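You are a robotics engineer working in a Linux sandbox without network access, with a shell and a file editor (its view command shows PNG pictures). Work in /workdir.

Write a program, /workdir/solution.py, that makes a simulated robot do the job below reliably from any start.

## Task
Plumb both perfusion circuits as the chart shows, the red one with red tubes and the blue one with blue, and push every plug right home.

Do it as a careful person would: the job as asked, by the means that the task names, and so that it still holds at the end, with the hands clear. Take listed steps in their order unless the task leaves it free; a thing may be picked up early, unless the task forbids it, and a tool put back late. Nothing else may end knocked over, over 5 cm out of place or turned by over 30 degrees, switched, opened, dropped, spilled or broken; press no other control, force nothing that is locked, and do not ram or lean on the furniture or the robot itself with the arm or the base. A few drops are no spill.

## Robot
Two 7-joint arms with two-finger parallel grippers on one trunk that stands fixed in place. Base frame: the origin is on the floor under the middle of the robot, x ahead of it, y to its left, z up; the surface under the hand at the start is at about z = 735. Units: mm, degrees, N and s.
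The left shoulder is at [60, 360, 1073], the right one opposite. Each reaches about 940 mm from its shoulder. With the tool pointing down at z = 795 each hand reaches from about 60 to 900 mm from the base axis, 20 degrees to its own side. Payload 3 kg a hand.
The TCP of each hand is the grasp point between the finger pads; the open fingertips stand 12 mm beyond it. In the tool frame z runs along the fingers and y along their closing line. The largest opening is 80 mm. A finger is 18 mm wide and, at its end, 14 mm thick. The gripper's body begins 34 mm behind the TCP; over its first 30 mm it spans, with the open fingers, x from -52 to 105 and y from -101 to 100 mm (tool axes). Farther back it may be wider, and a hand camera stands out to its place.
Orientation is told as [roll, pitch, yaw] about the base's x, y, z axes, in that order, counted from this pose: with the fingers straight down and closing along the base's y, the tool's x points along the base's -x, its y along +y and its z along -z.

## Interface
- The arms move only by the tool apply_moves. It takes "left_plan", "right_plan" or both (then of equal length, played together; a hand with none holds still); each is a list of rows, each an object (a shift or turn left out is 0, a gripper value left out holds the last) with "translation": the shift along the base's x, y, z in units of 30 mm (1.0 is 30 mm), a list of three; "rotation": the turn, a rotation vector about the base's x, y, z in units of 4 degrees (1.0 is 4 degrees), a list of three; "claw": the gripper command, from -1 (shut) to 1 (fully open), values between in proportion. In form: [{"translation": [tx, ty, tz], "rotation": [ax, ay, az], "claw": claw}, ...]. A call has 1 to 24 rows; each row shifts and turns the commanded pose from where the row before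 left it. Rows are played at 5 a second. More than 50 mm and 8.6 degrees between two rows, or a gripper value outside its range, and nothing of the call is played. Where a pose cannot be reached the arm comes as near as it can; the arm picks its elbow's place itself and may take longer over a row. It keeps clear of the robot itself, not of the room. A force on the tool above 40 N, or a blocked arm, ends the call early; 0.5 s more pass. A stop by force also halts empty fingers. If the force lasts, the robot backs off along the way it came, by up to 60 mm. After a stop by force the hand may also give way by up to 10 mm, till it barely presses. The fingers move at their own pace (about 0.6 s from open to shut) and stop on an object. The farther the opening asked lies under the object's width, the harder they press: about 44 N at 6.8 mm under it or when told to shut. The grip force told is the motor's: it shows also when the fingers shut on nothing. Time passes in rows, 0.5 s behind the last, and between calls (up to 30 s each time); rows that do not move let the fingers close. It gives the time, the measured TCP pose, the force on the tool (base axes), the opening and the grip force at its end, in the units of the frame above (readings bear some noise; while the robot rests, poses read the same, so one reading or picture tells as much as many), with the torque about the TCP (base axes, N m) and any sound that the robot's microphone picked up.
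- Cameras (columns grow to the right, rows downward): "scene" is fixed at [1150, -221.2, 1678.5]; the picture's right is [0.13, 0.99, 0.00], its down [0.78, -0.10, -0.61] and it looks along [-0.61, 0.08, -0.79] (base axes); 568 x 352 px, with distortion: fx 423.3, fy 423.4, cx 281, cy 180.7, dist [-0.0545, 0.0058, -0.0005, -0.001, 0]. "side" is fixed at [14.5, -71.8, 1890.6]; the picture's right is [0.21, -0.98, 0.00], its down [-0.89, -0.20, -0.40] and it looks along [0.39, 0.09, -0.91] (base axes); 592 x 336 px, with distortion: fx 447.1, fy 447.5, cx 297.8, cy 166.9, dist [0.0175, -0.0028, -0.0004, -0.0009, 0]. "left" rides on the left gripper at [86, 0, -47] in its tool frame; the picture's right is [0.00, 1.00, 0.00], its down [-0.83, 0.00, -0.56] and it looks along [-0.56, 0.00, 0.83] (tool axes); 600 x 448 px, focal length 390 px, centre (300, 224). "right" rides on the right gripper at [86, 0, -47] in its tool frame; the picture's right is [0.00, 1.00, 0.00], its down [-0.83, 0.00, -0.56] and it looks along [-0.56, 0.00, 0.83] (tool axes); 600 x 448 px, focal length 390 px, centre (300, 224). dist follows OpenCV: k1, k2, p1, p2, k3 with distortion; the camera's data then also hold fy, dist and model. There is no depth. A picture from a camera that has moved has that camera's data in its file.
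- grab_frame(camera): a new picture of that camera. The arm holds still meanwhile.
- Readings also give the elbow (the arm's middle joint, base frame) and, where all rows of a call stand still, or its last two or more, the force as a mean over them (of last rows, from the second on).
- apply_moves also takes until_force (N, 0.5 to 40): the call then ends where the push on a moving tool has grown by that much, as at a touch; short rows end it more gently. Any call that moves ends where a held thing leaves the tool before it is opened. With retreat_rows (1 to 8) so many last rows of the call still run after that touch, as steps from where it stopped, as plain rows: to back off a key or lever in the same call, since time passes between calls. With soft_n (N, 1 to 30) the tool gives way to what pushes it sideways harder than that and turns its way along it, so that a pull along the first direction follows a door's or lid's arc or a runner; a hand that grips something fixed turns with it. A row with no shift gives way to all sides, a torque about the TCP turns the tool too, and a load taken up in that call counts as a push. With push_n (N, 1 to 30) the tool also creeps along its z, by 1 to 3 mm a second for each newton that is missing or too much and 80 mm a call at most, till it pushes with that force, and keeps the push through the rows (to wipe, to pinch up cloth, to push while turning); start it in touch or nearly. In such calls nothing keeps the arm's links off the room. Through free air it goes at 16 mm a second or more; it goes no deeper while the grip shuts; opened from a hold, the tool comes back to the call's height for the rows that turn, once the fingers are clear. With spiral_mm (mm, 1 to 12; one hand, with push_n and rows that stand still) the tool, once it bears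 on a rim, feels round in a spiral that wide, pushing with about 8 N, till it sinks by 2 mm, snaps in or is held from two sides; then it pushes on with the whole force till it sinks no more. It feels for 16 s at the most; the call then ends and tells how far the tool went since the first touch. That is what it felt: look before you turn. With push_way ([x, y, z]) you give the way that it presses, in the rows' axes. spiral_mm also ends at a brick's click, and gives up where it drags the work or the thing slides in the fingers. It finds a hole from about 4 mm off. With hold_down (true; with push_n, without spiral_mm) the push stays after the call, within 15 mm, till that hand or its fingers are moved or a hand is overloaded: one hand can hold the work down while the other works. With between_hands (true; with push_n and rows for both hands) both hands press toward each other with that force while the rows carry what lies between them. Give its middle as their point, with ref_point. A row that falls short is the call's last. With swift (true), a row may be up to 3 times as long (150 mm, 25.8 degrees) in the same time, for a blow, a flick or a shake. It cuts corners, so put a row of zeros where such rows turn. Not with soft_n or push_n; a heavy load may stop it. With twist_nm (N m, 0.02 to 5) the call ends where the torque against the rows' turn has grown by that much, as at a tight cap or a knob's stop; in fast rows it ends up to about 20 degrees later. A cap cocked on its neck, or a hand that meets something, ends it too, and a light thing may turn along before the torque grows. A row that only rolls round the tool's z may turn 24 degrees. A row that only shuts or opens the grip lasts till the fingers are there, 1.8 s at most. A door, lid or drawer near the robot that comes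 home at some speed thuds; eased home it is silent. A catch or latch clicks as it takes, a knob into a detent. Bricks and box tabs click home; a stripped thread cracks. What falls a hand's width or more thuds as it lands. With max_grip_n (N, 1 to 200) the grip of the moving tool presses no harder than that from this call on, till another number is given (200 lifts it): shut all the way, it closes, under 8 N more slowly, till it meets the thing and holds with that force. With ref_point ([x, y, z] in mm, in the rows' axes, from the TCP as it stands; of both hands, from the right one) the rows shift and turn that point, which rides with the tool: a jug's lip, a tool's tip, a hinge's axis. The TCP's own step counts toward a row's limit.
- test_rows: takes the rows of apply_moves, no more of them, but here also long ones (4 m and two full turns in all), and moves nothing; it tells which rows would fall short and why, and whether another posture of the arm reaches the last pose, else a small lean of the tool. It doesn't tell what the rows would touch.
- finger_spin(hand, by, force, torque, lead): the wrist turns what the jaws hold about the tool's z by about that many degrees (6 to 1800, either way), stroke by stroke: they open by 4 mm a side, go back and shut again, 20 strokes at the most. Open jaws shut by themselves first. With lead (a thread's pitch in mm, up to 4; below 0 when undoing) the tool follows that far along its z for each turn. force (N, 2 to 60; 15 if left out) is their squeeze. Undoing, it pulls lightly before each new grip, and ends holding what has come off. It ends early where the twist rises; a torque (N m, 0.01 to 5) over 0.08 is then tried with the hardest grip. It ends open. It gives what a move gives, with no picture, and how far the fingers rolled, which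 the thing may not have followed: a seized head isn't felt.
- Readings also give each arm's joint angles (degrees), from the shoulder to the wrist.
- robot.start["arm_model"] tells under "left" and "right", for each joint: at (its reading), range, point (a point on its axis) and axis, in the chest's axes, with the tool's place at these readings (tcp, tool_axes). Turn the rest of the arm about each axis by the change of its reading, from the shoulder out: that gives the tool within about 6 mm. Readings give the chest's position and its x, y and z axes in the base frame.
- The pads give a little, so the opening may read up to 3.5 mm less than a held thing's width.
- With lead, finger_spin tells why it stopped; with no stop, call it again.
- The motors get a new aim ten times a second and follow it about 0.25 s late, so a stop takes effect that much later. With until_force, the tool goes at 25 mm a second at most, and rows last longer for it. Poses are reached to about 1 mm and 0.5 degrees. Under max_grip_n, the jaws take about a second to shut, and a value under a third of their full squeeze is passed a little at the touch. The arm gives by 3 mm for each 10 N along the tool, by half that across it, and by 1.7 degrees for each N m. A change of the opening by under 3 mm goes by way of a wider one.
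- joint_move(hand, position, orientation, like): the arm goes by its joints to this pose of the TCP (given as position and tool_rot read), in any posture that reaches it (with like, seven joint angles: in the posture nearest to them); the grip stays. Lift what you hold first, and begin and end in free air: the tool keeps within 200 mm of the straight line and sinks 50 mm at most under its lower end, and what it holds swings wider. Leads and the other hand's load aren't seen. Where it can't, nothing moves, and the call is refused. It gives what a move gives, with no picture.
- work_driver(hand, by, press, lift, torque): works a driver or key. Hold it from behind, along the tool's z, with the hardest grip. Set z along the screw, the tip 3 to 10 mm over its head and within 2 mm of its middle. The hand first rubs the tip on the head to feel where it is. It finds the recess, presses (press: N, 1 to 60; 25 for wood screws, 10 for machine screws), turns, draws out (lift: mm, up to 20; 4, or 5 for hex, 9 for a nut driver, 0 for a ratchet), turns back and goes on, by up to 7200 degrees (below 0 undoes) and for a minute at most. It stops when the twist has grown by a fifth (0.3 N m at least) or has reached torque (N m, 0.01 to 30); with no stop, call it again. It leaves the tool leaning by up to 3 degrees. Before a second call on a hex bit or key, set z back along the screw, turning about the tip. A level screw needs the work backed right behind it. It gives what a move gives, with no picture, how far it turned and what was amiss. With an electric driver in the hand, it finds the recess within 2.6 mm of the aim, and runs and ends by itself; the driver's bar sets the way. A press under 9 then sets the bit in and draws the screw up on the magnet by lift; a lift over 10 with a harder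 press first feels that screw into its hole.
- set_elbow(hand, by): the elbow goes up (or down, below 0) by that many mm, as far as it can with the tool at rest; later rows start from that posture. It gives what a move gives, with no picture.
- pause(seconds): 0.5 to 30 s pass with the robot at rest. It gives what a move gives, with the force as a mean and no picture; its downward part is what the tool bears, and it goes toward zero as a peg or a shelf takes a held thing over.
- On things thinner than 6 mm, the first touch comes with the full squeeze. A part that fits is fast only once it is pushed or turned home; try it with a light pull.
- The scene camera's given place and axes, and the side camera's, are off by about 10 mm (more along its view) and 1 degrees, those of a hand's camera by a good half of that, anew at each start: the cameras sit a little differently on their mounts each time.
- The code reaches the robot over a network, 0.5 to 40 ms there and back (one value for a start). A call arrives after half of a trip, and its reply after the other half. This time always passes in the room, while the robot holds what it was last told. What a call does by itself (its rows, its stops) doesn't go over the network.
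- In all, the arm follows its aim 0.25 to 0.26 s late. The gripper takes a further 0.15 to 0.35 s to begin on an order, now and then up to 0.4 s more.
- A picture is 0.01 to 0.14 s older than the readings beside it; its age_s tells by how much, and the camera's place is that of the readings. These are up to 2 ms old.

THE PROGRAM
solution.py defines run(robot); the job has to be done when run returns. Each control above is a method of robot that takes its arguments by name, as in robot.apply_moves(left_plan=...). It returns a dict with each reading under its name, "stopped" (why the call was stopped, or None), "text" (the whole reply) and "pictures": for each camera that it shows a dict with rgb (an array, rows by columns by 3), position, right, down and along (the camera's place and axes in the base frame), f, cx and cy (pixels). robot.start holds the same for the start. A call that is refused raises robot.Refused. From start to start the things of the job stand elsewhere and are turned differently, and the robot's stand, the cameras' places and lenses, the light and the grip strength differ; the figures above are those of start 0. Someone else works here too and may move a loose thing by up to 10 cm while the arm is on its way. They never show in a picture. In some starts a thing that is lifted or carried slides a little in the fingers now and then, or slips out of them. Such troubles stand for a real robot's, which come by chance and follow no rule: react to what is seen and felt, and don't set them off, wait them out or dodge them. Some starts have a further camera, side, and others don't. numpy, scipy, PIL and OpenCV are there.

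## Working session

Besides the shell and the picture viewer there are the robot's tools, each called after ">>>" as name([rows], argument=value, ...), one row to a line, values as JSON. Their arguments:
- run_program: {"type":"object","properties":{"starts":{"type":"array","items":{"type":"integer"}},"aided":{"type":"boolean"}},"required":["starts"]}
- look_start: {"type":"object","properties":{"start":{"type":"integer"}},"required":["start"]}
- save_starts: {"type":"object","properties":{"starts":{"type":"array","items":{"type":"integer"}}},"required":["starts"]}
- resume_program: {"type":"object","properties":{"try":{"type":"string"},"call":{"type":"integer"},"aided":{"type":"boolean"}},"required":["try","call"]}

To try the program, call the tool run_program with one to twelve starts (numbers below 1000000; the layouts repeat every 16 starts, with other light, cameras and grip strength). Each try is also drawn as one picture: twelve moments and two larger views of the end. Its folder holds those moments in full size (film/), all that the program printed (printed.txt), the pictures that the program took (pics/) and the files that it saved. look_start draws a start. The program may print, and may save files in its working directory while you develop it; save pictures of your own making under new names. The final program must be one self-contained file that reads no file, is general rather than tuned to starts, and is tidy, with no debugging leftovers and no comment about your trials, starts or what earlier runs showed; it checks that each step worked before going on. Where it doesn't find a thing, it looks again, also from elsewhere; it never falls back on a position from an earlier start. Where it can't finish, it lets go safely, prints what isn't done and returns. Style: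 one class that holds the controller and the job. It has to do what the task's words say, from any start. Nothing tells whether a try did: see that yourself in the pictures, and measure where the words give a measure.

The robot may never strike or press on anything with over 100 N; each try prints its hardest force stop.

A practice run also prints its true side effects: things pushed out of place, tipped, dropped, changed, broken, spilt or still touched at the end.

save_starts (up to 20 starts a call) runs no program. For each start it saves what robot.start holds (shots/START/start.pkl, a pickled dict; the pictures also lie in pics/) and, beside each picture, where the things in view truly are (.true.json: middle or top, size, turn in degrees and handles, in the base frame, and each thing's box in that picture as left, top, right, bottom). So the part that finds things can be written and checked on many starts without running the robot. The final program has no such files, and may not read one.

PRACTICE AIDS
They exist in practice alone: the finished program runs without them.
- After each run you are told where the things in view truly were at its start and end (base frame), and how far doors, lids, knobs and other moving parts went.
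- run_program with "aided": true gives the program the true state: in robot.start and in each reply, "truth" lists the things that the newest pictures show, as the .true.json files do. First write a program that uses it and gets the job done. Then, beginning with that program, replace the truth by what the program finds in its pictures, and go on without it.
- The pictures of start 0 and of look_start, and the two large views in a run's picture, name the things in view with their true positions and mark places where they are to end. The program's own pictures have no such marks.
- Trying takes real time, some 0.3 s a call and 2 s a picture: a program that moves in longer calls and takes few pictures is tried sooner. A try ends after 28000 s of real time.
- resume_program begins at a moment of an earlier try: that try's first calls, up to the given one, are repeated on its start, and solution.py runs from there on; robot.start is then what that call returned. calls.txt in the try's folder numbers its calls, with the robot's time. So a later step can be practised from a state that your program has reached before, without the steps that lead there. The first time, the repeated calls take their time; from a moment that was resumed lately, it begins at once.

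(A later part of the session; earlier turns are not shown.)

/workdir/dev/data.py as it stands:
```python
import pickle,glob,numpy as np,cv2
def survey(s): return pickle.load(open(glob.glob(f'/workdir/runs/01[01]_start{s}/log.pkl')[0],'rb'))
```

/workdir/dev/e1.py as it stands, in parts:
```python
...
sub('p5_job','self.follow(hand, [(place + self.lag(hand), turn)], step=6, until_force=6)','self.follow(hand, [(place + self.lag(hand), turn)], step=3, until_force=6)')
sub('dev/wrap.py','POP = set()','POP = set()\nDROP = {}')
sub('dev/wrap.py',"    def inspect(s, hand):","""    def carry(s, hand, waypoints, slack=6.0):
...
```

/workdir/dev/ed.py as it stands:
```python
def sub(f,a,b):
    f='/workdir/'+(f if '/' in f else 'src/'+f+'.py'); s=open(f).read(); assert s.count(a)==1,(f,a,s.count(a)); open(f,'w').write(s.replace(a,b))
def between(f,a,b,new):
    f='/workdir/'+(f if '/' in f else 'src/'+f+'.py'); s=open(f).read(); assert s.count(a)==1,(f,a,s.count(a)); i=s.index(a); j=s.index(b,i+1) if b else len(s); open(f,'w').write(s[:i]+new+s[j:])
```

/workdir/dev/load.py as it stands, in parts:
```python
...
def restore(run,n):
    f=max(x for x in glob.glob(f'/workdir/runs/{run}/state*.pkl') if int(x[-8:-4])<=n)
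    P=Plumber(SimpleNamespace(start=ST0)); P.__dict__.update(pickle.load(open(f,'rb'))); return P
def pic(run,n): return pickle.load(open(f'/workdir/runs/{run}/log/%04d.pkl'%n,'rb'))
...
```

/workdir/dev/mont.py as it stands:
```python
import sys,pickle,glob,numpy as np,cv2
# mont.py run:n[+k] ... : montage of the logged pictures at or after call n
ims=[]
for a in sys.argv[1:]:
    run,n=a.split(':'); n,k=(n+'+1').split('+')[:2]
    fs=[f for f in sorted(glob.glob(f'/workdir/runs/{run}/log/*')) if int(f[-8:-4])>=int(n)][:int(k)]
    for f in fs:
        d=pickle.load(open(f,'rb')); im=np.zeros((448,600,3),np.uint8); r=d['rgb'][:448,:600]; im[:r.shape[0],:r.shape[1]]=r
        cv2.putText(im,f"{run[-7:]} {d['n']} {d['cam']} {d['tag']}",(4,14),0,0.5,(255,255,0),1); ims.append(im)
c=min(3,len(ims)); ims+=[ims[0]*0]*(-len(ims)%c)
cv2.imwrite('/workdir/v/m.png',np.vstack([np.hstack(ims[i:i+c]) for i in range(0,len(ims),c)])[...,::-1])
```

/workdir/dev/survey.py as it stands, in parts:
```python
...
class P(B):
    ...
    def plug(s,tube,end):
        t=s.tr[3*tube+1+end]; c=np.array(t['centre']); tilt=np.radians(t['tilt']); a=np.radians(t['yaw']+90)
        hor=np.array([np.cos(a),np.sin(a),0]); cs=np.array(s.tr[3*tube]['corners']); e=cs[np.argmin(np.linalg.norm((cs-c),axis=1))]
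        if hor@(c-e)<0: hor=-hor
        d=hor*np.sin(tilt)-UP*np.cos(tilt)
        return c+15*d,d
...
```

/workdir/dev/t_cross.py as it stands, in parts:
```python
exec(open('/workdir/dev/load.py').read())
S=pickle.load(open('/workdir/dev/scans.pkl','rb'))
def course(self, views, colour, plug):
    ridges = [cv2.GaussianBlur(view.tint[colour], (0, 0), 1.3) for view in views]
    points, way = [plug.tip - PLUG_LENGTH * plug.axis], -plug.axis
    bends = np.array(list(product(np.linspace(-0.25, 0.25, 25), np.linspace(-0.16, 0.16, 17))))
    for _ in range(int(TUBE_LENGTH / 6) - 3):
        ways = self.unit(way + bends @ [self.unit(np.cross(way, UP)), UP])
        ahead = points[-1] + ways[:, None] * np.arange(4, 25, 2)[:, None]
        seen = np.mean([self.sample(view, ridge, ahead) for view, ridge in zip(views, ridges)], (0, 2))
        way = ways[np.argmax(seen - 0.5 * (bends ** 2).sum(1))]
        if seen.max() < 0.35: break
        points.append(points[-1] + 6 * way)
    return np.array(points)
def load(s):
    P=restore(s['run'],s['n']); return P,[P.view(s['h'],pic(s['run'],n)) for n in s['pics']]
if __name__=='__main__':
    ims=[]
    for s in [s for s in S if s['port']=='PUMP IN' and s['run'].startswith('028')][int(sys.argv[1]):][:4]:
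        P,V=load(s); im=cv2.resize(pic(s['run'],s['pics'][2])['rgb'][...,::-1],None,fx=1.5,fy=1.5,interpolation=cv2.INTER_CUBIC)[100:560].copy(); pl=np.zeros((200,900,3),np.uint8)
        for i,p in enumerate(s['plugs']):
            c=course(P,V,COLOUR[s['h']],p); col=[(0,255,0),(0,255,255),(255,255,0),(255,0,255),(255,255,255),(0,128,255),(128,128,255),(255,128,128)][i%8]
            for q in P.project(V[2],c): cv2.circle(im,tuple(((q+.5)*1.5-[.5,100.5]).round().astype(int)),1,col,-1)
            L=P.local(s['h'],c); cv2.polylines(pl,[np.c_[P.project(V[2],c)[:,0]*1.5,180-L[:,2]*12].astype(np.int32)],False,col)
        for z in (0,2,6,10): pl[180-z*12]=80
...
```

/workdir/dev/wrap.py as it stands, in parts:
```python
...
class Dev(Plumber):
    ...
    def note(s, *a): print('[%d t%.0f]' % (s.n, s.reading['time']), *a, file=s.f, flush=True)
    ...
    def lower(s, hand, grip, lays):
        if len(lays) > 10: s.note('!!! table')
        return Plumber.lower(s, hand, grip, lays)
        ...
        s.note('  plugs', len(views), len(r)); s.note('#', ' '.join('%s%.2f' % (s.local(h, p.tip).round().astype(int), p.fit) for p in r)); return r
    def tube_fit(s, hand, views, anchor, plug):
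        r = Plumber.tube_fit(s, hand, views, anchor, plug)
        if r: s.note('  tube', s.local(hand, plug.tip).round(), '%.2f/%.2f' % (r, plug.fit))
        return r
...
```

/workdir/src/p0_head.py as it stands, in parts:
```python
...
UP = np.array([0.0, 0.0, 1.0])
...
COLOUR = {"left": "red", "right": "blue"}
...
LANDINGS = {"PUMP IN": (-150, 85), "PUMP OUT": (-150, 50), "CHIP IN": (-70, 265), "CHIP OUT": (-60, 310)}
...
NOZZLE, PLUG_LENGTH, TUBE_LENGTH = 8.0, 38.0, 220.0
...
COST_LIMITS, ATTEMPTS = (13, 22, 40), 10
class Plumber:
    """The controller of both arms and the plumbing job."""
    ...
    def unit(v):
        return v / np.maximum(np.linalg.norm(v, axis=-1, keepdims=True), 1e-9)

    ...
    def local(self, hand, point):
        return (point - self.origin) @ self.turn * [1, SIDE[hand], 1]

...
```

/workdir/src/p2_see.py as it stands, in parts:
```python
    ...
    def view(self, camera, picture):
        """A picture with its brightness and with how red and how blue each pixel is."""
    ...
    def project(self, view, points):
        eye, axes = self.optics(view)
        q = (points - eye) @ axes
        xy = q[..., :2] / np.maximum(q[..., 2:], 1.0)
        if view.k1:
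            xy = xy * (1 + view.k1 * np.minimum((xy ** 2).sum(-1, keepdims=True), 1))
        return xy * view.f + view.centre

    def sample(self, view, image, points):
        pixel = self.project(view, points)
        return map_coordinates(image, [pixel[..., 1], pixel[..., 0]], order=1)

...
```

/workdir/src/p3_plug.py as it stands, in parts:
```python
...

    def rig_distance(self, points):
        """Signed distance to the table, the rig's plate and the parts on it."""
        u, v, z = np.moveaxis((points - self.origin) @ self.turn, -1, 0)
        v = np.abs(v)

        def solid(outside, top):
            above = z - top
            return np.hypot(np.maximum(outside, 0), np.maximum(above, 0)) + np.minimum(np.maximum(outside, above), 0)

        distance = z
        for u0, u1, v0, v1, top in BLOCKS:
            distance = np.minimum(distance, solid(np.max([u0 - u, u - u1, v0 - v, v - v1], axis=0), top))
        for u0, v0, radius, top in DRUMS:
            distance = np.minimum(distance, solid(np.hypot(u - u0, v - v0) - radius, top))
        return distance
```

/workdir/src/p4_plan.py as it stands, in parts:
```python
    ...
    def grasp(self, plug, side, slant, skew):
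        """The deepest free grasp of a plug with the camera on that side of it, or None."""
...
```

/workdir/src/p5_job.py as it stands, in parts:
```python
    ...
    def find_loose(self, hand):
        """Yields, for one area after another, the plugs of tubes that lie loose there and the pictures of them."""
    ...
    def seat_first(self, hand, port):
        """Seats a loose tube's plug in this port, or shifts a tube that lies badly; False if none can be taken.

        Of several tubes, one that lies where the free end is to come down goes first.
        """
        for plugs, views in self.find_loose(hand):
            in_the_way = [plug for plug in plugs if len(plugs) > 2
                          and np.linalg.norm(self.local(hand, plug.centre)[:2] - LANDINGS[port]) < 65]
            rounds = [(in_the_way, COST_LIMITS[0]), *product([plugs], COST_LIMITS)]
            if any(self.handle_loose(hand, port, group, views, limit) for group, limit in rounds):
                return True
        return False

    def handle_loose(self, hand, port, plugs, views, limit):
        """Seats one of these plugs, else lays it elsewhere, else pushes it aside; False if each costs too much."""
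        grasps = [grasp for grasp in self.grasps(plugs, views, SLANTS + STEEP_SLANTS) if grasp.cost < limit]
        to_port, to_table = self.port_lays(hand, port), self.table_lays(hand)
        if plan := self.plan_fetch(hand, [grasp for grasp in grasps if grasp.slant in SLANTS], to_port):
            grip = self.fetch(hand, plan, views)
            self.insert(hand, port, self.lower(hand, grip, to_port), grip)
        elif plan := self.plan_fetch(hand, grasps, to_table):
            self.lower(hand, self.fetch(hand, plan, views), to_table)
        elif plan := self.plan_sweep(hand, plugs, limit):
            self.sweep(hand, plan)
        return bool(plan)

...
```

View /workdir/v/c.png

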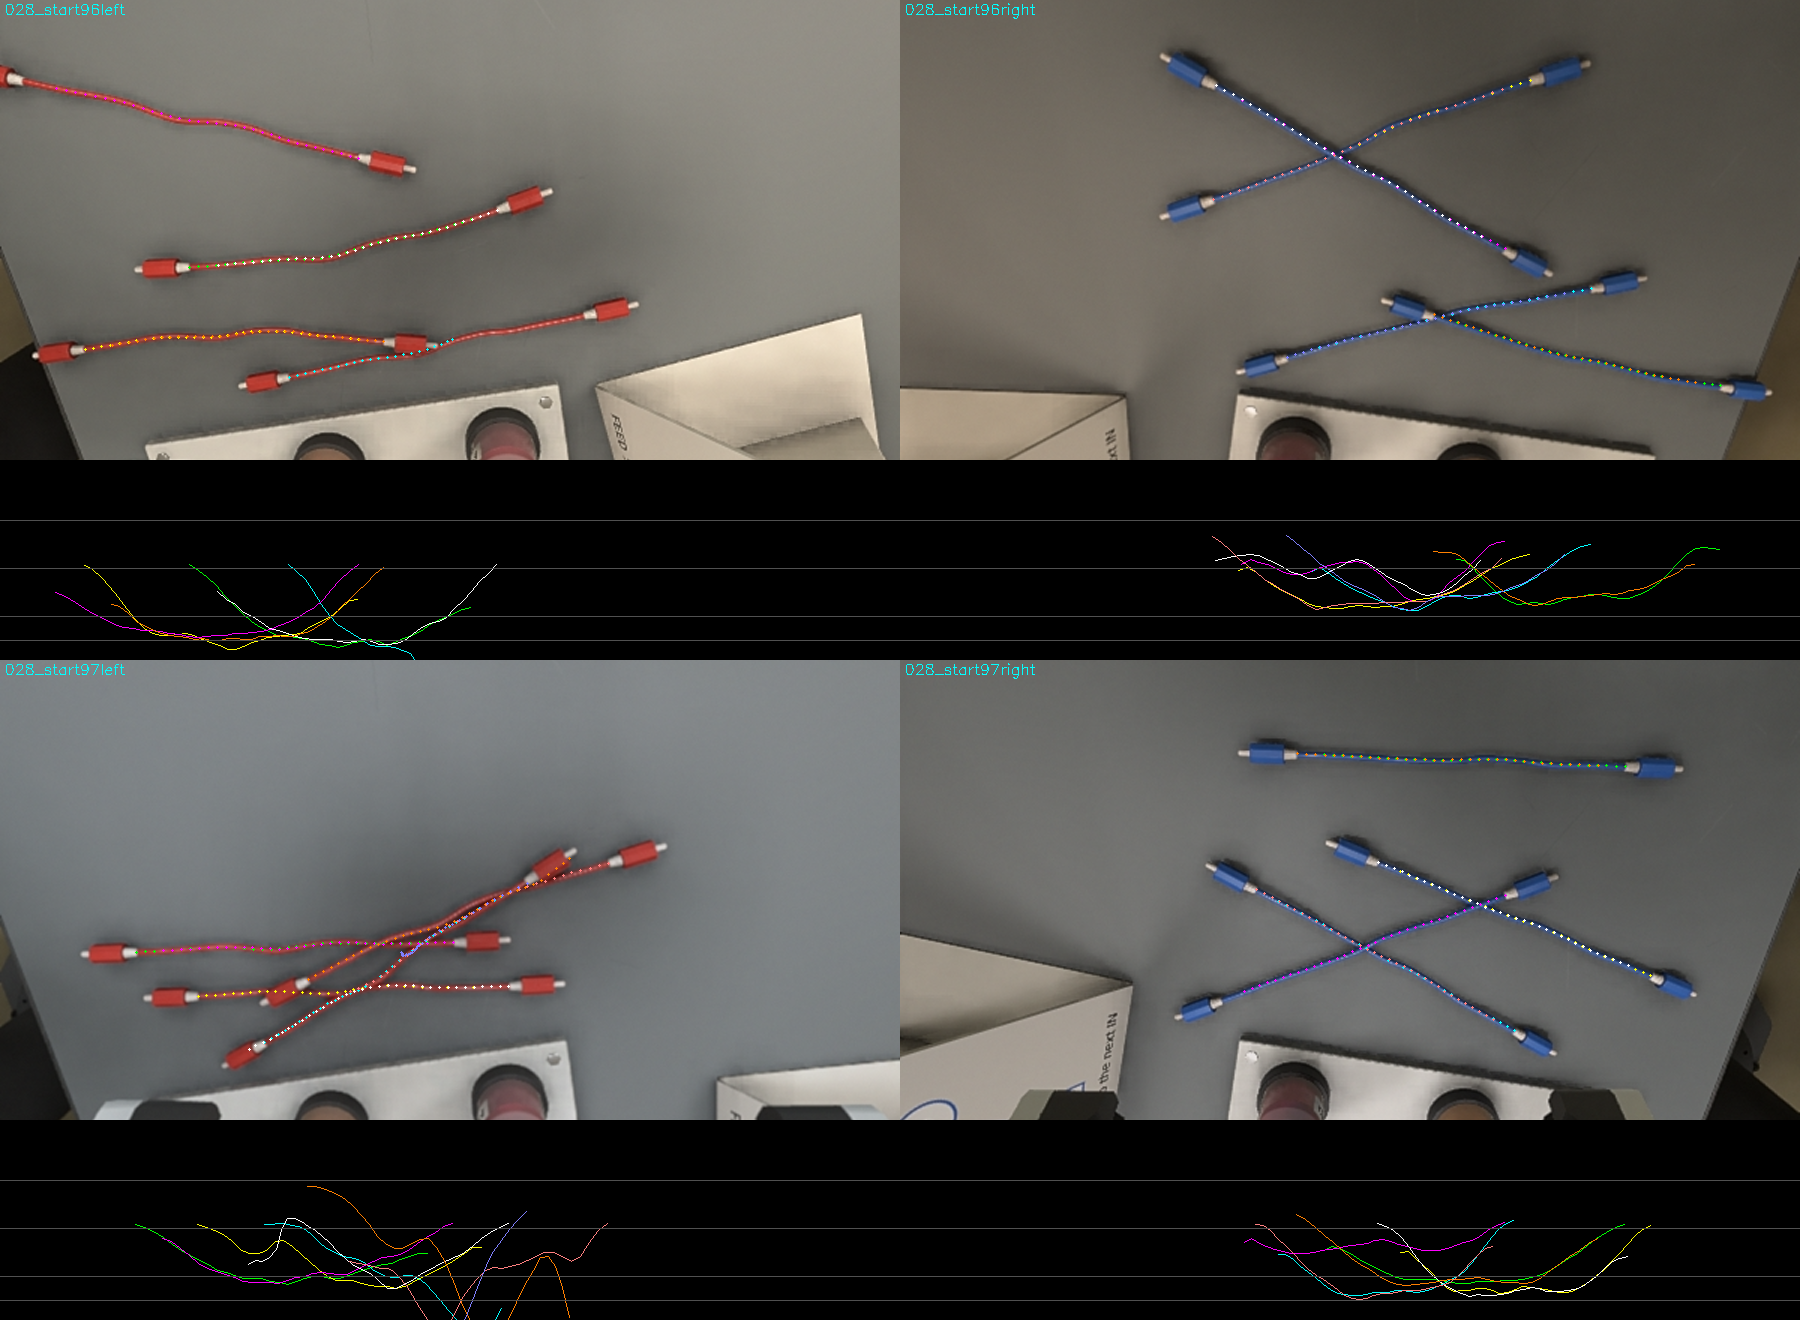

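```bash
cd /workdir; python3 - <<'E'
s=open('dev/t_cross.py').read()
a=s.index('def course'); b=s.index('def load')
s=s[:a]+'''def course(self, views, colour, plug):
    ridges = [np.minimum(cv2.GaussianBlur(view.tint[colour], (0, 0), 1.0) - 0.7 * cv2.GaussianBlur(view.tint[colour], (0, 0), 4), 9) for view in views]
    points, way = [plug.tip - t * plug.axis for t in np.linspace(0, PLUG_LENGTH, 7)], -plug.axis
    bends = np.array(list(product(np.linspace(-0.25, 0.25, 25), np.linspace(-0.15, 0.15, 15))))
    for _ in range(int(TUBE_LENGTH / 6) - 3):
        ways = self.unit(self.unit(way * [1, 1, 0]) + bends @ [self.unit(np.cross(way, UP)), UP])
        ahead = points[-1] + ways[:, None] * np.arange(4, 33, 2)[:, None]
        seen = np.mean([self.sample(view, ridge, ahead) for view, ridge in zip(views, ridges)], (0, 2))
        way = ways[np.argmax(seen - (bends ** 2).sum(1) - (ahead[:, -1, 2] < self.origin[2] - 2))]
        if seen.max() < 0.2: break
        points.append(points[-1] + 6 * way)
    return np.array(points)
def covers(C):
    out=[]
    for c in C:
        r=[]
        for o in C:
            d=o[None]-c[:,None]; near=np.linalg.norm(d[...,:2],axis=2)<6
            if near.any(): r.append(d[near][:,2].mean())
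        out.append(r)
    return out
'''+s[b:]
s=s.replace("            L=P.local","            cv2.putText(im,'%.1f'%max(CV[i]),tuple((P.project(V[2],p.tip)*1.5-[10,112]).astype(int)),0,0.5,col,1)\n            L=P.local").replace("        for i,p in enumerate","        CV=covers([course(P,V,COLOUR[s['h']],p) for p in s['plugs']])\n        for i,p in enumerate")
open('dev/t_cross.py','w').write(s)
E
python3 dev/t_cross.py 6
```

```text
(no output)
```

View /workdir/v/c.png

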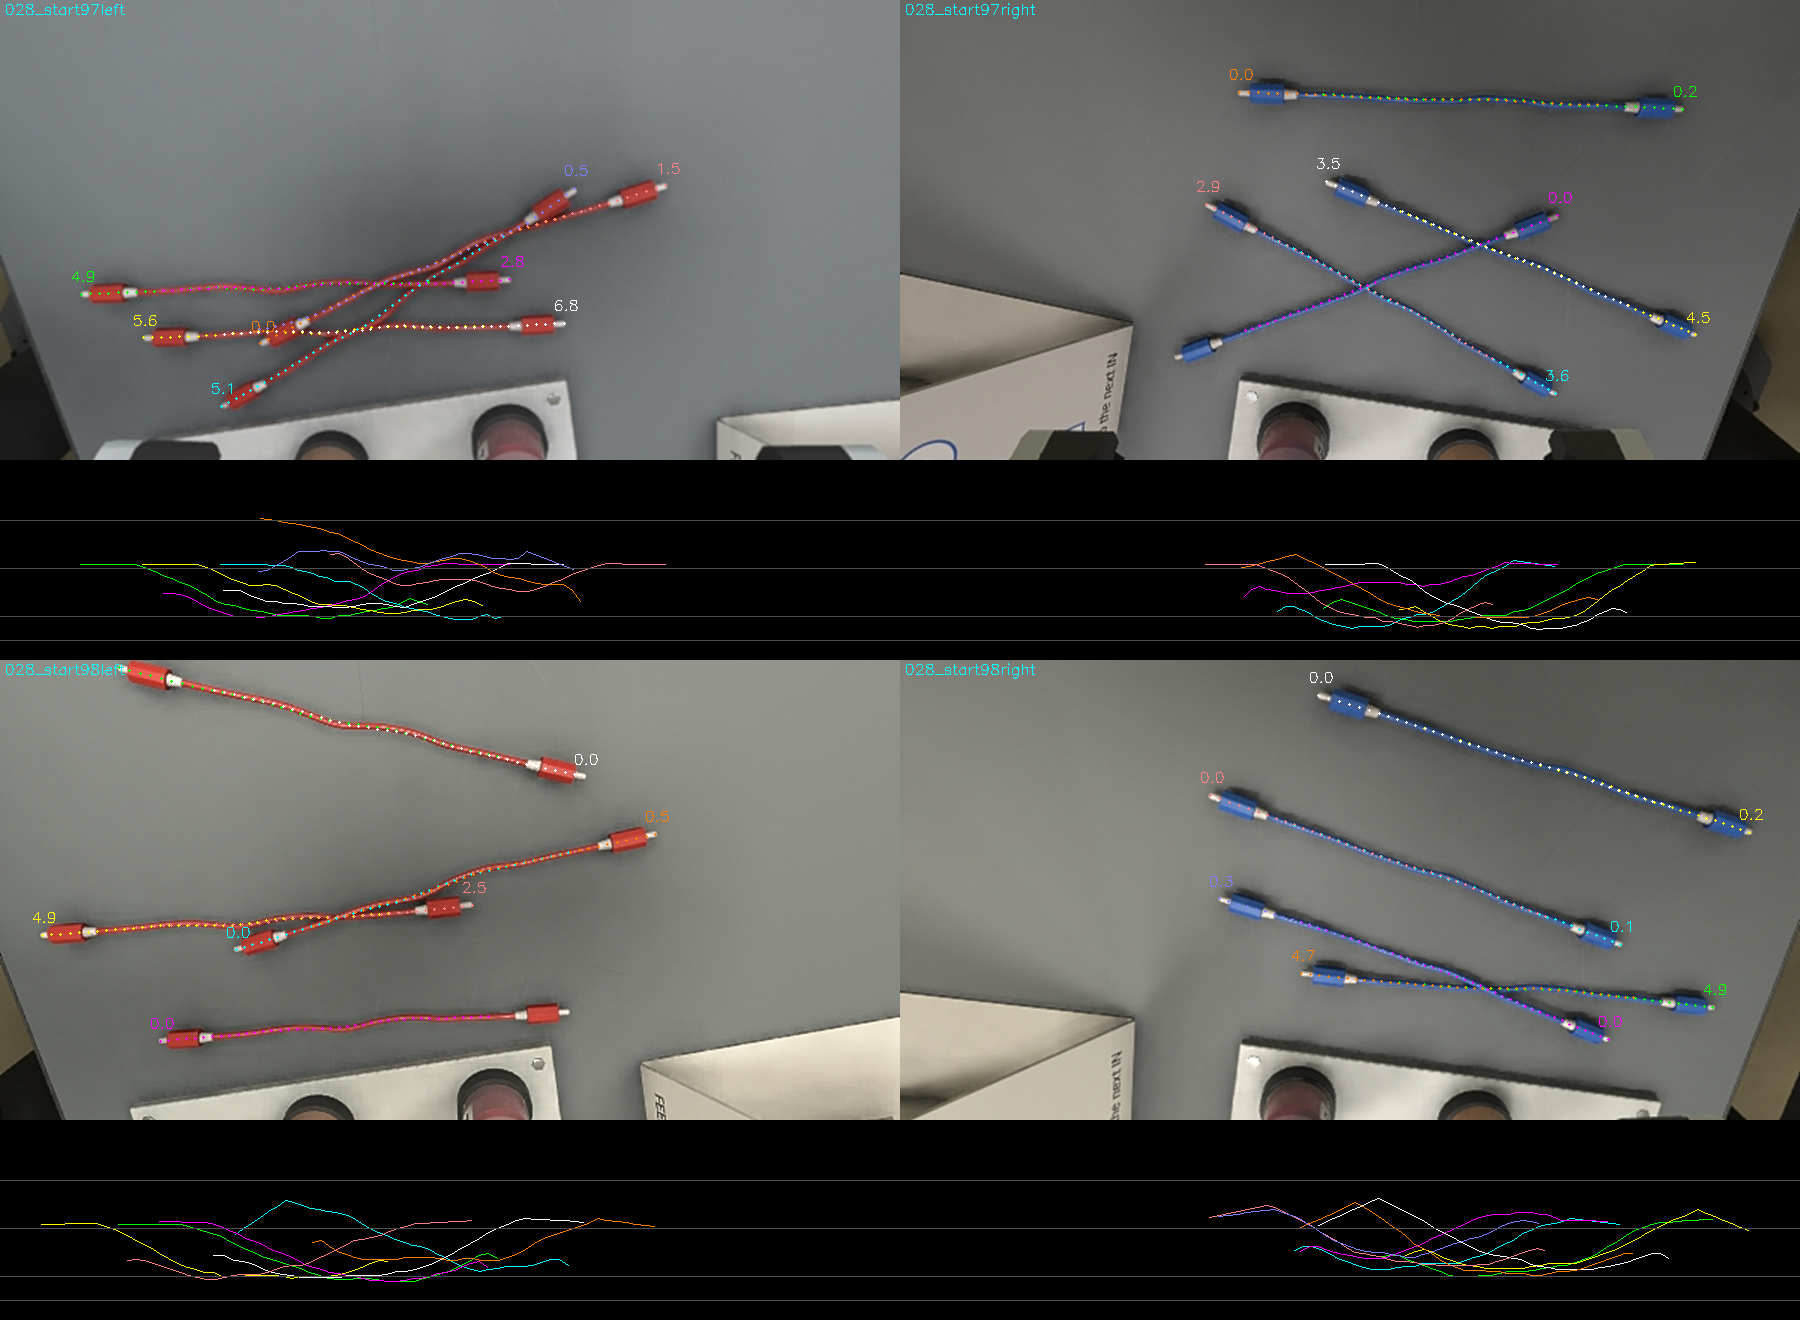

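```bash
cd /workdir; cat > dev/t_cross2.py <<'E'
__name__='x'; exec(open('/workdir/dev/t_cross.py').read())
import re
for s in S:
    P,V=load(s); s['cover']=[max(r) for r in covers([course(P,V,COLOUR[s['h']],p) for p in s['plugs']])]; s['loc']=[P.local(s['h'],p.tip) for p in s['plugs']]
pickle.dump(S,open('/workdir/dev/scans.pkl','wb'))
allc=np.concatenate([s['cover'] for s in S]); print(np.histogram(allc,[-1,.5,1,1.5,2,2.5,3,4,6,9,99]))
rows=[]
for i,s in enumerate(S):
    nxt=[t for t in S[i+1:] if t['run']==s['run'] and t['h']==s['h']]
    if not nxt or not s['plugs']: continue
    txt=open(f"/workdir/runs/{s['run']}/dev.txt").read(); seg=txt[txt.index('[%d t'%s['pics'][2]):].split('===')[0]
    m=re.findall(r'plan \d+ \S+ \[(.*?)\] sl(\d+) sk(\S+) c\d+ p(\d+)',seg.split('picked')[0])
    if not m or 'picked' not in seg: continue
    tip=np.array(m[-1][0].split(),float); k=np.argmin([np.linalg.norm(l-tip) for l in s['loc']])
    d=max([min(np.linalg.norm(l-o) for o in s['loc']) for l in nxt[0]['loc'] if l[0]<170 or True] or [0]); lost=len(s['loc'])-2-len(nxt[0]['loc'])
    rows.append((s['run'][2]+s['run'][9:]+s['h'][0],s['port'],round(float(s['cover'][k]),1),int(m[-1][3]),round(d),lost,'thud' in seg))
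cov=[r for r in rows if r[2]>2]; unc=[r for r in rows if r[2]<=2]
print(len(cov),len(unc)); print('covered',cov); print('uncovered, moved',[r for r in unc if r[4]>25 or r[6]])
E
time python3 dev/t_cross2.py
```

```text
(array([804,  80,  35,  34,  35,  39,  58,  71,  17,   5]), array([-1. ,  0.5,  1. ,  1.5,  2. ,  2.5,  3. ,  4. ,  6. ,  9. , 99. ]))
24 119
covered [('265l', 'PUMP IN', 4.6, 0, 127, 0, False), ('265r', 'PUMP IN', 4.0, 25, 7, 0, False), ('272r', 'PUMP IN', 4.1, 45, 3, 1, False), ('278r', 'PUMP OUT', 4.3, 45, 19, 0, False), ('381l', 'PUMP IN', 6.2, 0, 36, 1, True), ('381r', 'PUMP IN', 5.1, 25, 68, 0, False), ('382r', 'PUMP IN', 4.7, 45, 12, 0, False), ('382l', 'PUMP OUT', 5.7, 25, 5, 0, False), ('383r', 'PUMP IN', 3.3, 45, 1, 0, False), ('384r', 'PUMP OUT', 3.3, 25, 73, -2, False), ('384r', 'PUMP OUT', 2.6, 45, 37, 0, False), ('392r', 'PUMP IN', 2.8, 45, 36, 0, False), ('585l', 'PUMP IN', 4.9, 25, 0, 0, False), ('586r', 'PUMP OUT', 2.8, 45, 61, 0, False), ('588r', 'PUMP IN', 3.5, 45, 214, 1, False), ('594r', 'PUMP OUT', 2.8, 45, 21, 0, False), ('8101r', 'PUMP IN', 2.9, 45, 1, 0, False), ('8101l', 'PUMP OUT', 3.1, 25, 0, 0, False), ('8102r', 'PUMP IN', 2.1, 45, 57, 0, False), ('897l', 'PUMP IN', 4.9, 0, 69, 1, False), ('897r', 'PUMP IN', 4.5, 25, 118, 0, False), ('898r', 'PUMP IN', 4.9, 45, 10, 0, False), ('898l', 'PUMP OUT', 4.4, 25, 6, 0, False), ('899l', 'PUMP OUT', 2.9, 0, 0, 1, False)]
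uncovered, moved [('274r', 'PUMP IN', 0.3, 25, 37, 0, False), ('381l', 'PUMP OUT', 0.0, 45, 123, -2, False), ('381l', 'PUMP OUT', 1.6, 0, 250, -1, False), ('382l', 'CHIP IN', 0.1, 25, 143, -2, False), ('382r', 'CHIP IN', 0.0, 45, 41, -1, False), ('384r', 'PUMP OUT', 0.0, 45, 76, -2, False), ('384r', 'PUMP OUT', 0.0, 45, 50, -2, False), ('384l', 'CHIP IN', 0.0, 0, 200, -3, False), ('384l', 'CHIP IN', 0.0, 25, 80, -3, False), ('389l', 'CHIP IN', 0.6, 0, 164, -2, False), ('389l', 'CHIP IN', 0.5, 25, 84, -2, False), ('390r', 'CHIP IN', 0.1, 25, 149, -2, False), ('392r', 'CHIP IN', 0.0, 25, 91, -2, False), ('5100l', 'CHIP IN', 0.0, 25, 200, -3, False), ('5100l', 'CHIP IN', 0.0, 25, 86, -3, False), ('591r', 'CHIP IN', 0.0, 45, 144, -2, False), ('594l', 'PUMP IN', 0.8, 0, 38, 1, False), ('595r', 'CHIP IN', 0.0, 25, 134, -2, False), ('898l', 'PUMP IN', 0.0, 45, 105, -1, False), ('898l', 'CHIP IN', 0.4, 25, 142, -2, False), ('898r', 'CHIP IN', 0.2, 45, 42, -2, False), ('899l', 'PUMP IN', 0.0, 45, 143, -2, False)]
real	2m30.735s
user	2m29.759s
sys	0m0.614s
```

```bash
cd /workdir/dev; cat > /tmp/e.py <<'E'
from ed import *
sub('p3_plug','''    def rig_distance(self, points):
''','''    def tube_course(self, views, ridges, plug):
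        """Points along a loose plug and on along its tube, as far as the pictures show it."""
        points, way = [plug.tip - t * plug.axis for t in np.linspace(0, PLUG_LENGTH, 7)], -plug.axis
        bends = np.array(list(product(np.linspace(-0.25, 0.25, 25), np.linspace(-0.15, 0.15, 15))))
        for _ in range(int(TUBE_LENGTH / 6) - 3):
            ways = self.unit(self.unit(way * [1, 1, 0]) + bends @ [self.unit(np.cross(way, UP)), UP])
            ahead = points[-1] + ways[:, None] * np.arange(4, 33, 2)[:, None]
            seen = np.mean([self.sample(view, ridge, ahead) for view, ridge in zip(views, ridges)], (0, 2))
            if seen.max() < 0.2:
                break
            way = ways[np.argmax(seen - (bends ** 2).sum(1) - (ahead[:, -1, 2] < self.origin[2] - 2))]
            points.append(points[-1] + 6 * way)
        return np.array(points)

    def uncovered(self, views, colour, plugs):
        """Those of these loose plugs whose tubes have no other lying across them, which they would drag along."""
        ridges = [cv2.GaussianBlur(tint, (0, 0), 1) - 0.7 * cv2.GaussianBlur(tint, (0, 0), 4)
                  for tint in (view.tint[colour] for view in views)]
        courses = [self.tube_course(views, ridges, plug) for plug in plugs]

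        def lies_over(upper, lower):
            offsets = upper - lower[:, None]
            rises = offsets[np.linalg.norm(offsets[..., :2], axis=2) < 6][:, 2]
            return rises.sum() > 1.8 * len(rises)

        return [plug for plug, course in zip(plugs, courses) if not any(lies_over(other, course) for other in courses)]

    def rig_distance(self, points):
''')
between('p5_job','        Of several tubes, one that','    def handle_loose','''        Uncovered tubes go first, and of these one that lies where the free end is to come down.
        """
        for plugs, views in self.find_loose(hand):
            on_top = self.uncovered(views, COLOUR[hand], plugs)
            in_the_way = [plug for plug in on_top if len(plugs) > 2
                          and np.linalg.norm(self.local(hand, plug.centre)[:2] - LANDINGS[port]) < 65]
            rounds = [(in_the_way, COST_LIMITS[0]), *product([on_top], COST_LIMITS[:2]), *product([plugs], COST_LIMITS)]
            if any(self.handle_loose(hand, port, group, views, limit) for group, limit in rounds):
                return True
        return False

''')
sub('dev/wrap.py','''    def tube_fit(s,''','''    def uncovered(s, views, colour, plugs):
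        r = Plumber.uncovered(s, views, colour, plugs); h = s.extra['step'][0]; s.cov = [p for p in plugs if all(p is not q for q in r)]
        if s.cov: s.note('  covered', ' '.join(str(s.local(h, p.tip).round().astype(int)) for p in s.cov))
        return r
    def fetch(s, hand, plan, views):
        if any(plan.grasp.plug is p for p in s.cov): s.note('!!! lifts a covered tube')
        return Plumber.fetch(s, hand, plan, views)
    def tube_fit(s,''')
E
PYTHONPATH=. python3 /tmp/e.py; cd ..; cat > dev/t_cross3.py <<'E'
exec(open('/workdir/dev/load.py').read())
S=pickle.load(open('/workdir/dev/scans.pkl','rb')); done=set()
for s in S[::-1]:
    key=(int(s['run'][9:])%16,s['h'],s['port'])
    if not s['plugs'] or max(s['cover'])<1.8 or key in done: continue
    done.add(key); h=s['h']; P=restore(s['run'],s['n']); V=[P.view(h,pic(s['run'],n)) for n in s['pics']]; P.reading=pic(s['run'],s['pics'][2])['state']; P.in_sight=P.loose[h]=s['plugs']
    top=P.uncovered(V,COLOUR[h],s['plugs']); log=[]
    P.find_loose=lambda h:[(s['plugs'],V)]
    P.fetch=lambda h,plan,v:log.append(('top' if any(plan.grasp.plug is p for p in top) else 'COVERED',P.local(h,plan.grasp.tip).round()[:2],plan.grasp.slant,plan.grasp.skew,round(plan.grasp.cost),plan.pitch))
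    P.lower=lambda h,g,l:log.append('table' if len(l)>10 else 'port'); P.insert=lambda *a:0; P.sweep=lambda h,p:log.append('sweep')
    t=time.time(); P.seat_first(h,s['port']); print(key,len(top),len(s['plugs']),log,'%.0fs'%(time.time()-t),flush=True)
E
timeout 550 python3 dev/t_cross3.py | sort
```

```text
(0, 'left', 'PUMP IN') 5 6 [('top', array([-214.,  305.]), 45, 0, 0, 0), 'port'] 8s
(0, 'right', 'CHIP IN') 3 4 [('top', array([-43., 346.]), 45, 0, 0, 0), 'port'] 7s
(0, 'right', 'PUMP IN') 4 8 [('top', array([-222.,  285.]), 45, 0, 0, 45), 'port'] 6s
(0, 'right', 'PUMP OUT') 5 6 [('top', array([-107.,  354.]), 45, 0, 0, 45), 'port'] 7s
(1, 'left', 'CHIP IN') 2 4 [('top', array([-19., 286.]), 50, 0, 3, 0), 'port'] 5s
(1, 'left', 'PUMP IN') 3 8 ['sweep'] 10s
(1, 'left', 'PUMP OUT') 3 5 [('top', array([172., 338.]), 45, 0, 1, 0), 'port'] 4s
(1, 'right', 'CHIP IN') 1 3 [('top', array([ 22., 408.]), 45, 0, 2, 0), 'port'] 3s
(1, 'right', 'PUMP IN') 3 7 [('top', array([183., 425.]), 45, 0, 0, 25), 'port'] 7s
(1, 'right', 'PUMP OUT') 3 5 [('top', array([183., 427.]), 55, 0, 2, 25), 'port'] 8s
(10, 'right', 'PUMP IN') 7 8 [('top', array([-138.,  308.]), 50, 0, 1, 25), 'port'] 7s
(10, 'right', 'PUMP OUT') 5 6 [('top', array([-97., 383.]), 45, 0, 0, 0), 'port'] 8s
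(11, 'left', 'PUMP IN') 7 8 [('top', array([-194.,  281.]), 50, 0, 1, 25), 'port'] 8s
(12, 'right', 'PUMP IN') 4 7 [('top', array([130., 410.]), 45, 0, 0, 25), 'port'] 7s
(12, 'right', 'PUMP OUT') 4 5 [('top', array([-163.,  273.]), 50, 0, 1, 25), 'port'] 7s
(13, 'left', 'PUMP IN') 5 7 [('top', array([-130.,  338.]), 55, 0, 3, 45), 'port'] 6s
(13, 'right', 'CHIP IN') 3 4 [('top', array([190., 351.]), 55, 0, 2, 25), 'port'] 8s
(13, 'right', 'PUMP OUT') 5 6 [('top', array([-161.,  283.]), 55, 0, 2, 45), 'port'] 7s
(14, 'left', 'CHIP IN') 1 3 [('top', array([ -7., 386.]), 80, 0, 9, 25), 'table'] 11s
(14, 'left', 'PUMP IN') 4 7 [('top', array([-162.,  385.]), 45, 0, 1, 0), 'port'] 7s
(14, 'left', 'PUMP OUT') 3 4 [('top', array([-111.,  365.]), 50, 0, 1, 45), 'port'] 4s
(14, 'right', 'CHIP IN') 1 3 [('top', array([-89., 368.]), 50, 0, 1, 25), 'port'] 2s
(14, 'right', 'PUMP IN') 4 8 [('top', array([-166.,  281.]), 50, 0, 1, 45), 'port'] 6s
(14, 'right', 'PUMP OUT') 1 5 [('top', array([-83., 347.]), 50, 0, 1, 25), 'port'] 2s
(15, 'left', 'PUMP IN') 6 8 [('top', array([128., 339.]), 45, 0, 1, 45), 'port'] 6s
(2, 'left', 'PUMP IN') 5 7 [('top', array([200., 406.]), 50, 0, 1, 45), 'port'] 4s
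(2, 'left', 'PUMP OUT') 4 6 [('top', array([-119.,  271.]), 70, 0, 5, 0), 'port'] 5s
(2, 'right', 'PUMP IN') 6 8 [('top', array([-91., 336.]), 50, 0, 1, 45), 'port'] 6s
(3, 'left', 'CHIP IN') 2 3 ['sweep'] 2s
(3, 'left', 'PUMP IN') 5 6 [('top', array([197., 436.]), 45, 0, 0, 45), 'port'] 4s
(3, 'left', 'PUMP OUT') 3 6 ['sweep'] 3s
(3, 'right', 'PUMP IN') 7 8 [('top', array([-179.,  341.]), 45, 0, 0, 45), 'port'] 6s
(4, 'left', 'PUMP OUT') 3 4 [('top', array([ 84., 206.]), 70, 0, 8, 25), 'port'] 5s
(4, 'right', 'CHIP IN') 2 4 [('top', array([-74., 327.]), 45, 0, 1, 0), 'port'] 5s
(4, 'right', 'PUMP IN') 6 8 [('top', array([-165.,  297.]), 50, 0, 1, 45), 'port'] 7s
(4, 'right', 'PUMP OUT') 4 6 [('top', array([-155.,  251.]), 55, 0, 2, 45), 'port'] 5s
(5, 'left', 'CHIP IN') 2 4 [('top', array([-69., 282.]), 45, 0, 2, 25), 'port'] 3s
(5, 'left', 'PUMP IN') 6 8 [('top', array([-141.,  398.]), 55, 0, 3, 45), 'port'] 7s
(5, 'left', 'PUMP OUT') 3 6 [('top', array([173., 446.]), 45, 0, 2, 25), 'port'] 5s
(5, 'right', 'PUMP IN') 5 8 [('top', array([-186.,  417.]), 45, 0, 0, 45), 'port'] 6s
(6, 'right', 'PUMP IN') 4 8 [('top', array([-162.,  257.]), 70, 0, 5, 45), 'port'] 6s
(6, 'right', 'PUMP OUT') 2 6 [('top', array([-145.,  477.]), 45, 0, 0, 45), 'port'] 3s
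(7, 'left', 'PUMP IN') 4 7 [('top', array([102., 290.]), 45, 0, 3, 45), 'port'] 5s
(7, 'left', 'PUMP OUT') 3 4 [('top', array([110., 405.]), 55, 0, 2, 25), 'port'] 5s
(7, 'right', 'PUMP IN') 3 7 [('top', array([171., 305.]), 45, 0, 0, 45), 'port'] 4s
(8, 'left', 'CHIP IN') 3 4 [('top', array([-135.,  316.]), 45, 0, 1, 25), 'port'] 5s
(8, 'left', 'PUMP IN') 7 8 [('top', array([-184.,  383.]), 50, 0, 1, 45), 'port'] 8s
(8, 'left', 'PUMP OUT') 5 6 [('top', array([-182.,  316.]), 55, 0, 3, 25), 'port'] 7s
(8, 'right', 'PUMP IN') 6 8 [('top', array([190., 438.]), 50, 0, 1, 45), 'port'] 7s
(9, 'left', 'CHIP IN') 2 3 [('top', array([-67., 404.]), 62, 15, 12, 0), 'table'] 6s
(9, 'left', 'PUMP IN') 4 8 [('top', array([-147.,  365.]), 50, 0, 1, 0), 'port'] 5s
(9, 'left', 'PUMP OUT') 4 6 [('top', array([-122.,  318.]), 62, 0, 3, 0), 'port'] 6s
(9, 'right', 'CHIP IN') 1 3 [('top', array([-56., 350.]), 55, 15, 10, 0), 'port'] 8s
(9, 'right', 'PUMP IN') 5 8 [('top', array([-184.,  293.]), 55, 0, 2, 25), 'port'] 8s
(9, 'right', 'PUMP OUT') 3 5 [('top', array([-185.,  374.]), 55, 0, 2, 25), 'port'] 6s
```

```bash
cd /workdir; grep -E "^\[(10[0-9]|11[0-9]|12[0-9]) " runs/028_start96/dev.txt | cut -c1-330; sed -n '108,126p' runs/028_start96/calls.txt | cut -c1-260; python3 - <<'E'
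import re,glob,numpy as np,collections
D=collections.defaultdict(list)
for f in glob.glob('/workdir/runs/028_*/dev.txt'):
    for m in re.finditer(r'# seat (\w) (.*) (?:\((\S+), (\S+)\)|None)',open(f).read()): D[m[2]].append((float(m[3] or 'nan'),float(m[4] or 'nan')))
for k,v in D.items(): v=np.array(v); print(k,len(v),'err max %.1f'%v[:,0].max(),'gap mean %.2f sd %.2f max %.2f'%(v[:,1].mean(),v[:,1].std(),v[:,1].max()))
E
```

```text
[107 t213]   picked 0.94 w 11.4 
[111 t221]   plan 3 0s  lay(15, 0, -35, 1) lee24
[121 t236]     apply_moves ['stopped in row 3 (right hand): the force on the tool passed its limit at 40 N (the readings are from after the stop); the commanded pose is now the measured one']
[122 t240]     apply_moves ['the right tool went since the first touch: [5.5, 0.1, 0.2]', 'heard: snap', 'stopped in row 3 (right hand): it sank and bears again, or is held from two sides; the commanded pose is now the measured one']
[122 t240]   in 10.1 0.5 -0.2 w 11.4
[124 t245] === seat r FEED #1 cpu 55
108 215.1 s apply_moves
109 217.2 s apply_moves
110 219.5 s apply_moves
111 221.1 s apply_moves
112 225.7 s joint_move
113 228.2 s joint_move
114 229.2 s joint_move
115 230.3 s joint_move
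116 232.0 s joint_move
117 233.3 s joint_move
118 234.2 s joint_move
119 234.9 s joint_move
120 235.3 s grab_frame
121 236.5 s apply_moves
122 240.3 s apply_moves
123 241.8 s apply_moves
124 245.3 s apply_moves
125 247.2 s joint_move
126 249.2 s joint_move
FEED 14 err max 1.5 gap mean 0.27 sd 0.22 max 0.66
WASTE 11 err max 0.8 gap mean 0.20 sd 0.13 max 0.45
PUMP IN 14 err max 1.4 gap mean -0.85 sd 0.31 max -0.02
PUMP OUT 14 err max 1.6 gap mean -0.89 sd 0.31 max -0.16
TRAP IN 14 err max nan gap mean nan sd nan max nan
TRAP OUT 14 err max 1.0 gap mean 0.18 sd 0.23 max 0.62
CHIP IN 14 err max 1.1 gap mean 0.08 sd 0.29 max 0.47
CHIP OUT 11 err max 1.2 gap mean 0.19 sd 0.37 max 1.07
```

```bash
cd /workdir; python3 dev/mont.py 028_start96:107+2 028_start101:106+1; grep -E "# seat . TRAP IN" runs/028_*/dev.txt | cut -c6-80; grep -E "^\[(9[0-9]) " runs/028_start96/dev.txt | cut -c1-200; grep -h -A1 "first touch" runs/028_*/dev.txt | grep -o "touch: \[[^]]*\]\|  in .*" | paste - - | awk '$2 ~ /\[[3-9]/' | head -30
```

```text
028_start101/dev.txt:[605 t1094] # seat l TRAP IN (0.5, 0.44)
028_start101/dev.txt:[626 t1127] # seat r TRAP IN None
028_start102/dev.txt:[665 t1280] # seat l TRAP IN (0.4, 0.22)
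028_start102/dev.txt:[687 t1315] # seat r TRAP IN (0.6, -0.5)
028_start96/dev.txt:[649 t1238] # seat l TRAP IN (0.4, -0.37)
028_start96/dev.txt:[670 t1272] # seat r TRAP IN (0.4, 0.2)
028_start97/dev.txt:[705 t1524] # seat l TRAP IN (0.5, 0.32)
028_start97/dev.txt:[726 t1558] # seat r TRAP IN (0.2, -0.17)
028_start98/dev.txt:[722 t1374] # seat l TRAP IN (1.1, 0.75)
028_start98/dev.txt:[743 t1407] # seat r TRAP IN (0.5, -0.04)
028_start99/dev.txt:[568 t1087] # seat l TRAP IN (0.2, -0.2)
028_start99/dev.txt:[589 t1120] # seat r TRAP IN (0.1, 0.05)
028_start99/dev.txt:[746 t1387] # seat l TRAP IN (0.3, -0.15)
028_start99/dev.txt:[767 t1419] # seat r TRAP IN (0.1, 0.06)
[91 t175] === seat r PUMP IN #1 cpu 40
[99 t188]   plugs 3 8
[99 t188] # [-222  285    7]0.80 [-31 484   7]0.80 [-107  354    7]0.77 [-43 345   5]0.77 [231 444   6]0.74 [ 67 308   7]0.69 [222 341   5]0.60 [159 237   7]0.60
[99 t188]   plan 222 0s [-222.  285.    7.] sl45 sk0 c0 p45 lee27
[99 t188]   plan 3 0s  lay(15, 0, -35, 1) lee17
touch: [5.9, 0.0, -0.1]	  in 9.1 0.4 0.5 w 11.9
touch: [7.4, 0.1, -0.8]	  in 7.0 -1.7 0.5 w 11.8
touch: [6.0, -0.2, 0.0]	  in 8.7 -0.1 0.6 w 12.0
touch: [7.6, -0.8, 2.7]	  in 6.6 0.6 0.7 w 12.0
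touch: [5.9, -0.2, 0.0]	  in 8.9 0.1 1.3 w 11.6
touch: [5.7, -0.3, 0.0]	  in 6.5 -0.7 1.1 w 12.0
touch: [6.0, 0.0, 0.0]	  in 8.7 -0.2 1.1 w 11.7
touch: [5.9, -0.3, 0.6]	  in 8.6 -0.9 1.0 w 11.8
touch: [5.3, 0.1, 0.2]	  in 9.9 -0.4 -0.3 w 11.6
touch: [5.5, 0.1, 0.2]	  in 10.1 0.5 -0.2 w 11.4
touch: [5.5, 0.1, 0.2]	  in 9.8 -0.4 -0.2 w 11.8
touch: [6.1, -0.1, 0.4]	  in 9.9 0.4 -0.3 w 11.5
touch: [5.9, -0.1, 0.1]	  in 9.3 -0.4 0.2 w 11.8
touch: [6.4, -0.2, 0.8]	  in 10.0 -0.8 0.7 w 11.3
touch: [6.1, -0.1, 0.5]	  in 8.8 -0.3 0.4 w 12.0
touch: [6.2, -0.2, 0.4]	  in 8.9 -0.1 0.5 w 11.8
touch: [5.4, 0.0, 0.2]	  in 7.9 0.1 -0.3 w 11.9
touch: [5.8, 0.1, 0.0]	  in 6.7 -0.8 -1.0 w 11.3
touch: [5.2, 0.0, 0.2]	  in 7.2 -0.5 -0.0 w 11.5
touch: [5.6, 0.0, 0.3]	  in 6.5 -0.9 -0.5 w 11.7
touch: [7.9, 2.0, 0.8]	  in 8.8 -0.7 -0.7 w 11.6
touch: [5.9, -0.1, 0.0]	  in 10.3 -0.5 -0.3 w 11.6
touch: [6.4, -0.1, 0.4]	  in 9.3 -0.5 -0.5 w 11.7
touch: [5.8, 0.1, 0.5]	  in 10.7 -0.4 -0.4 w 11.8
```

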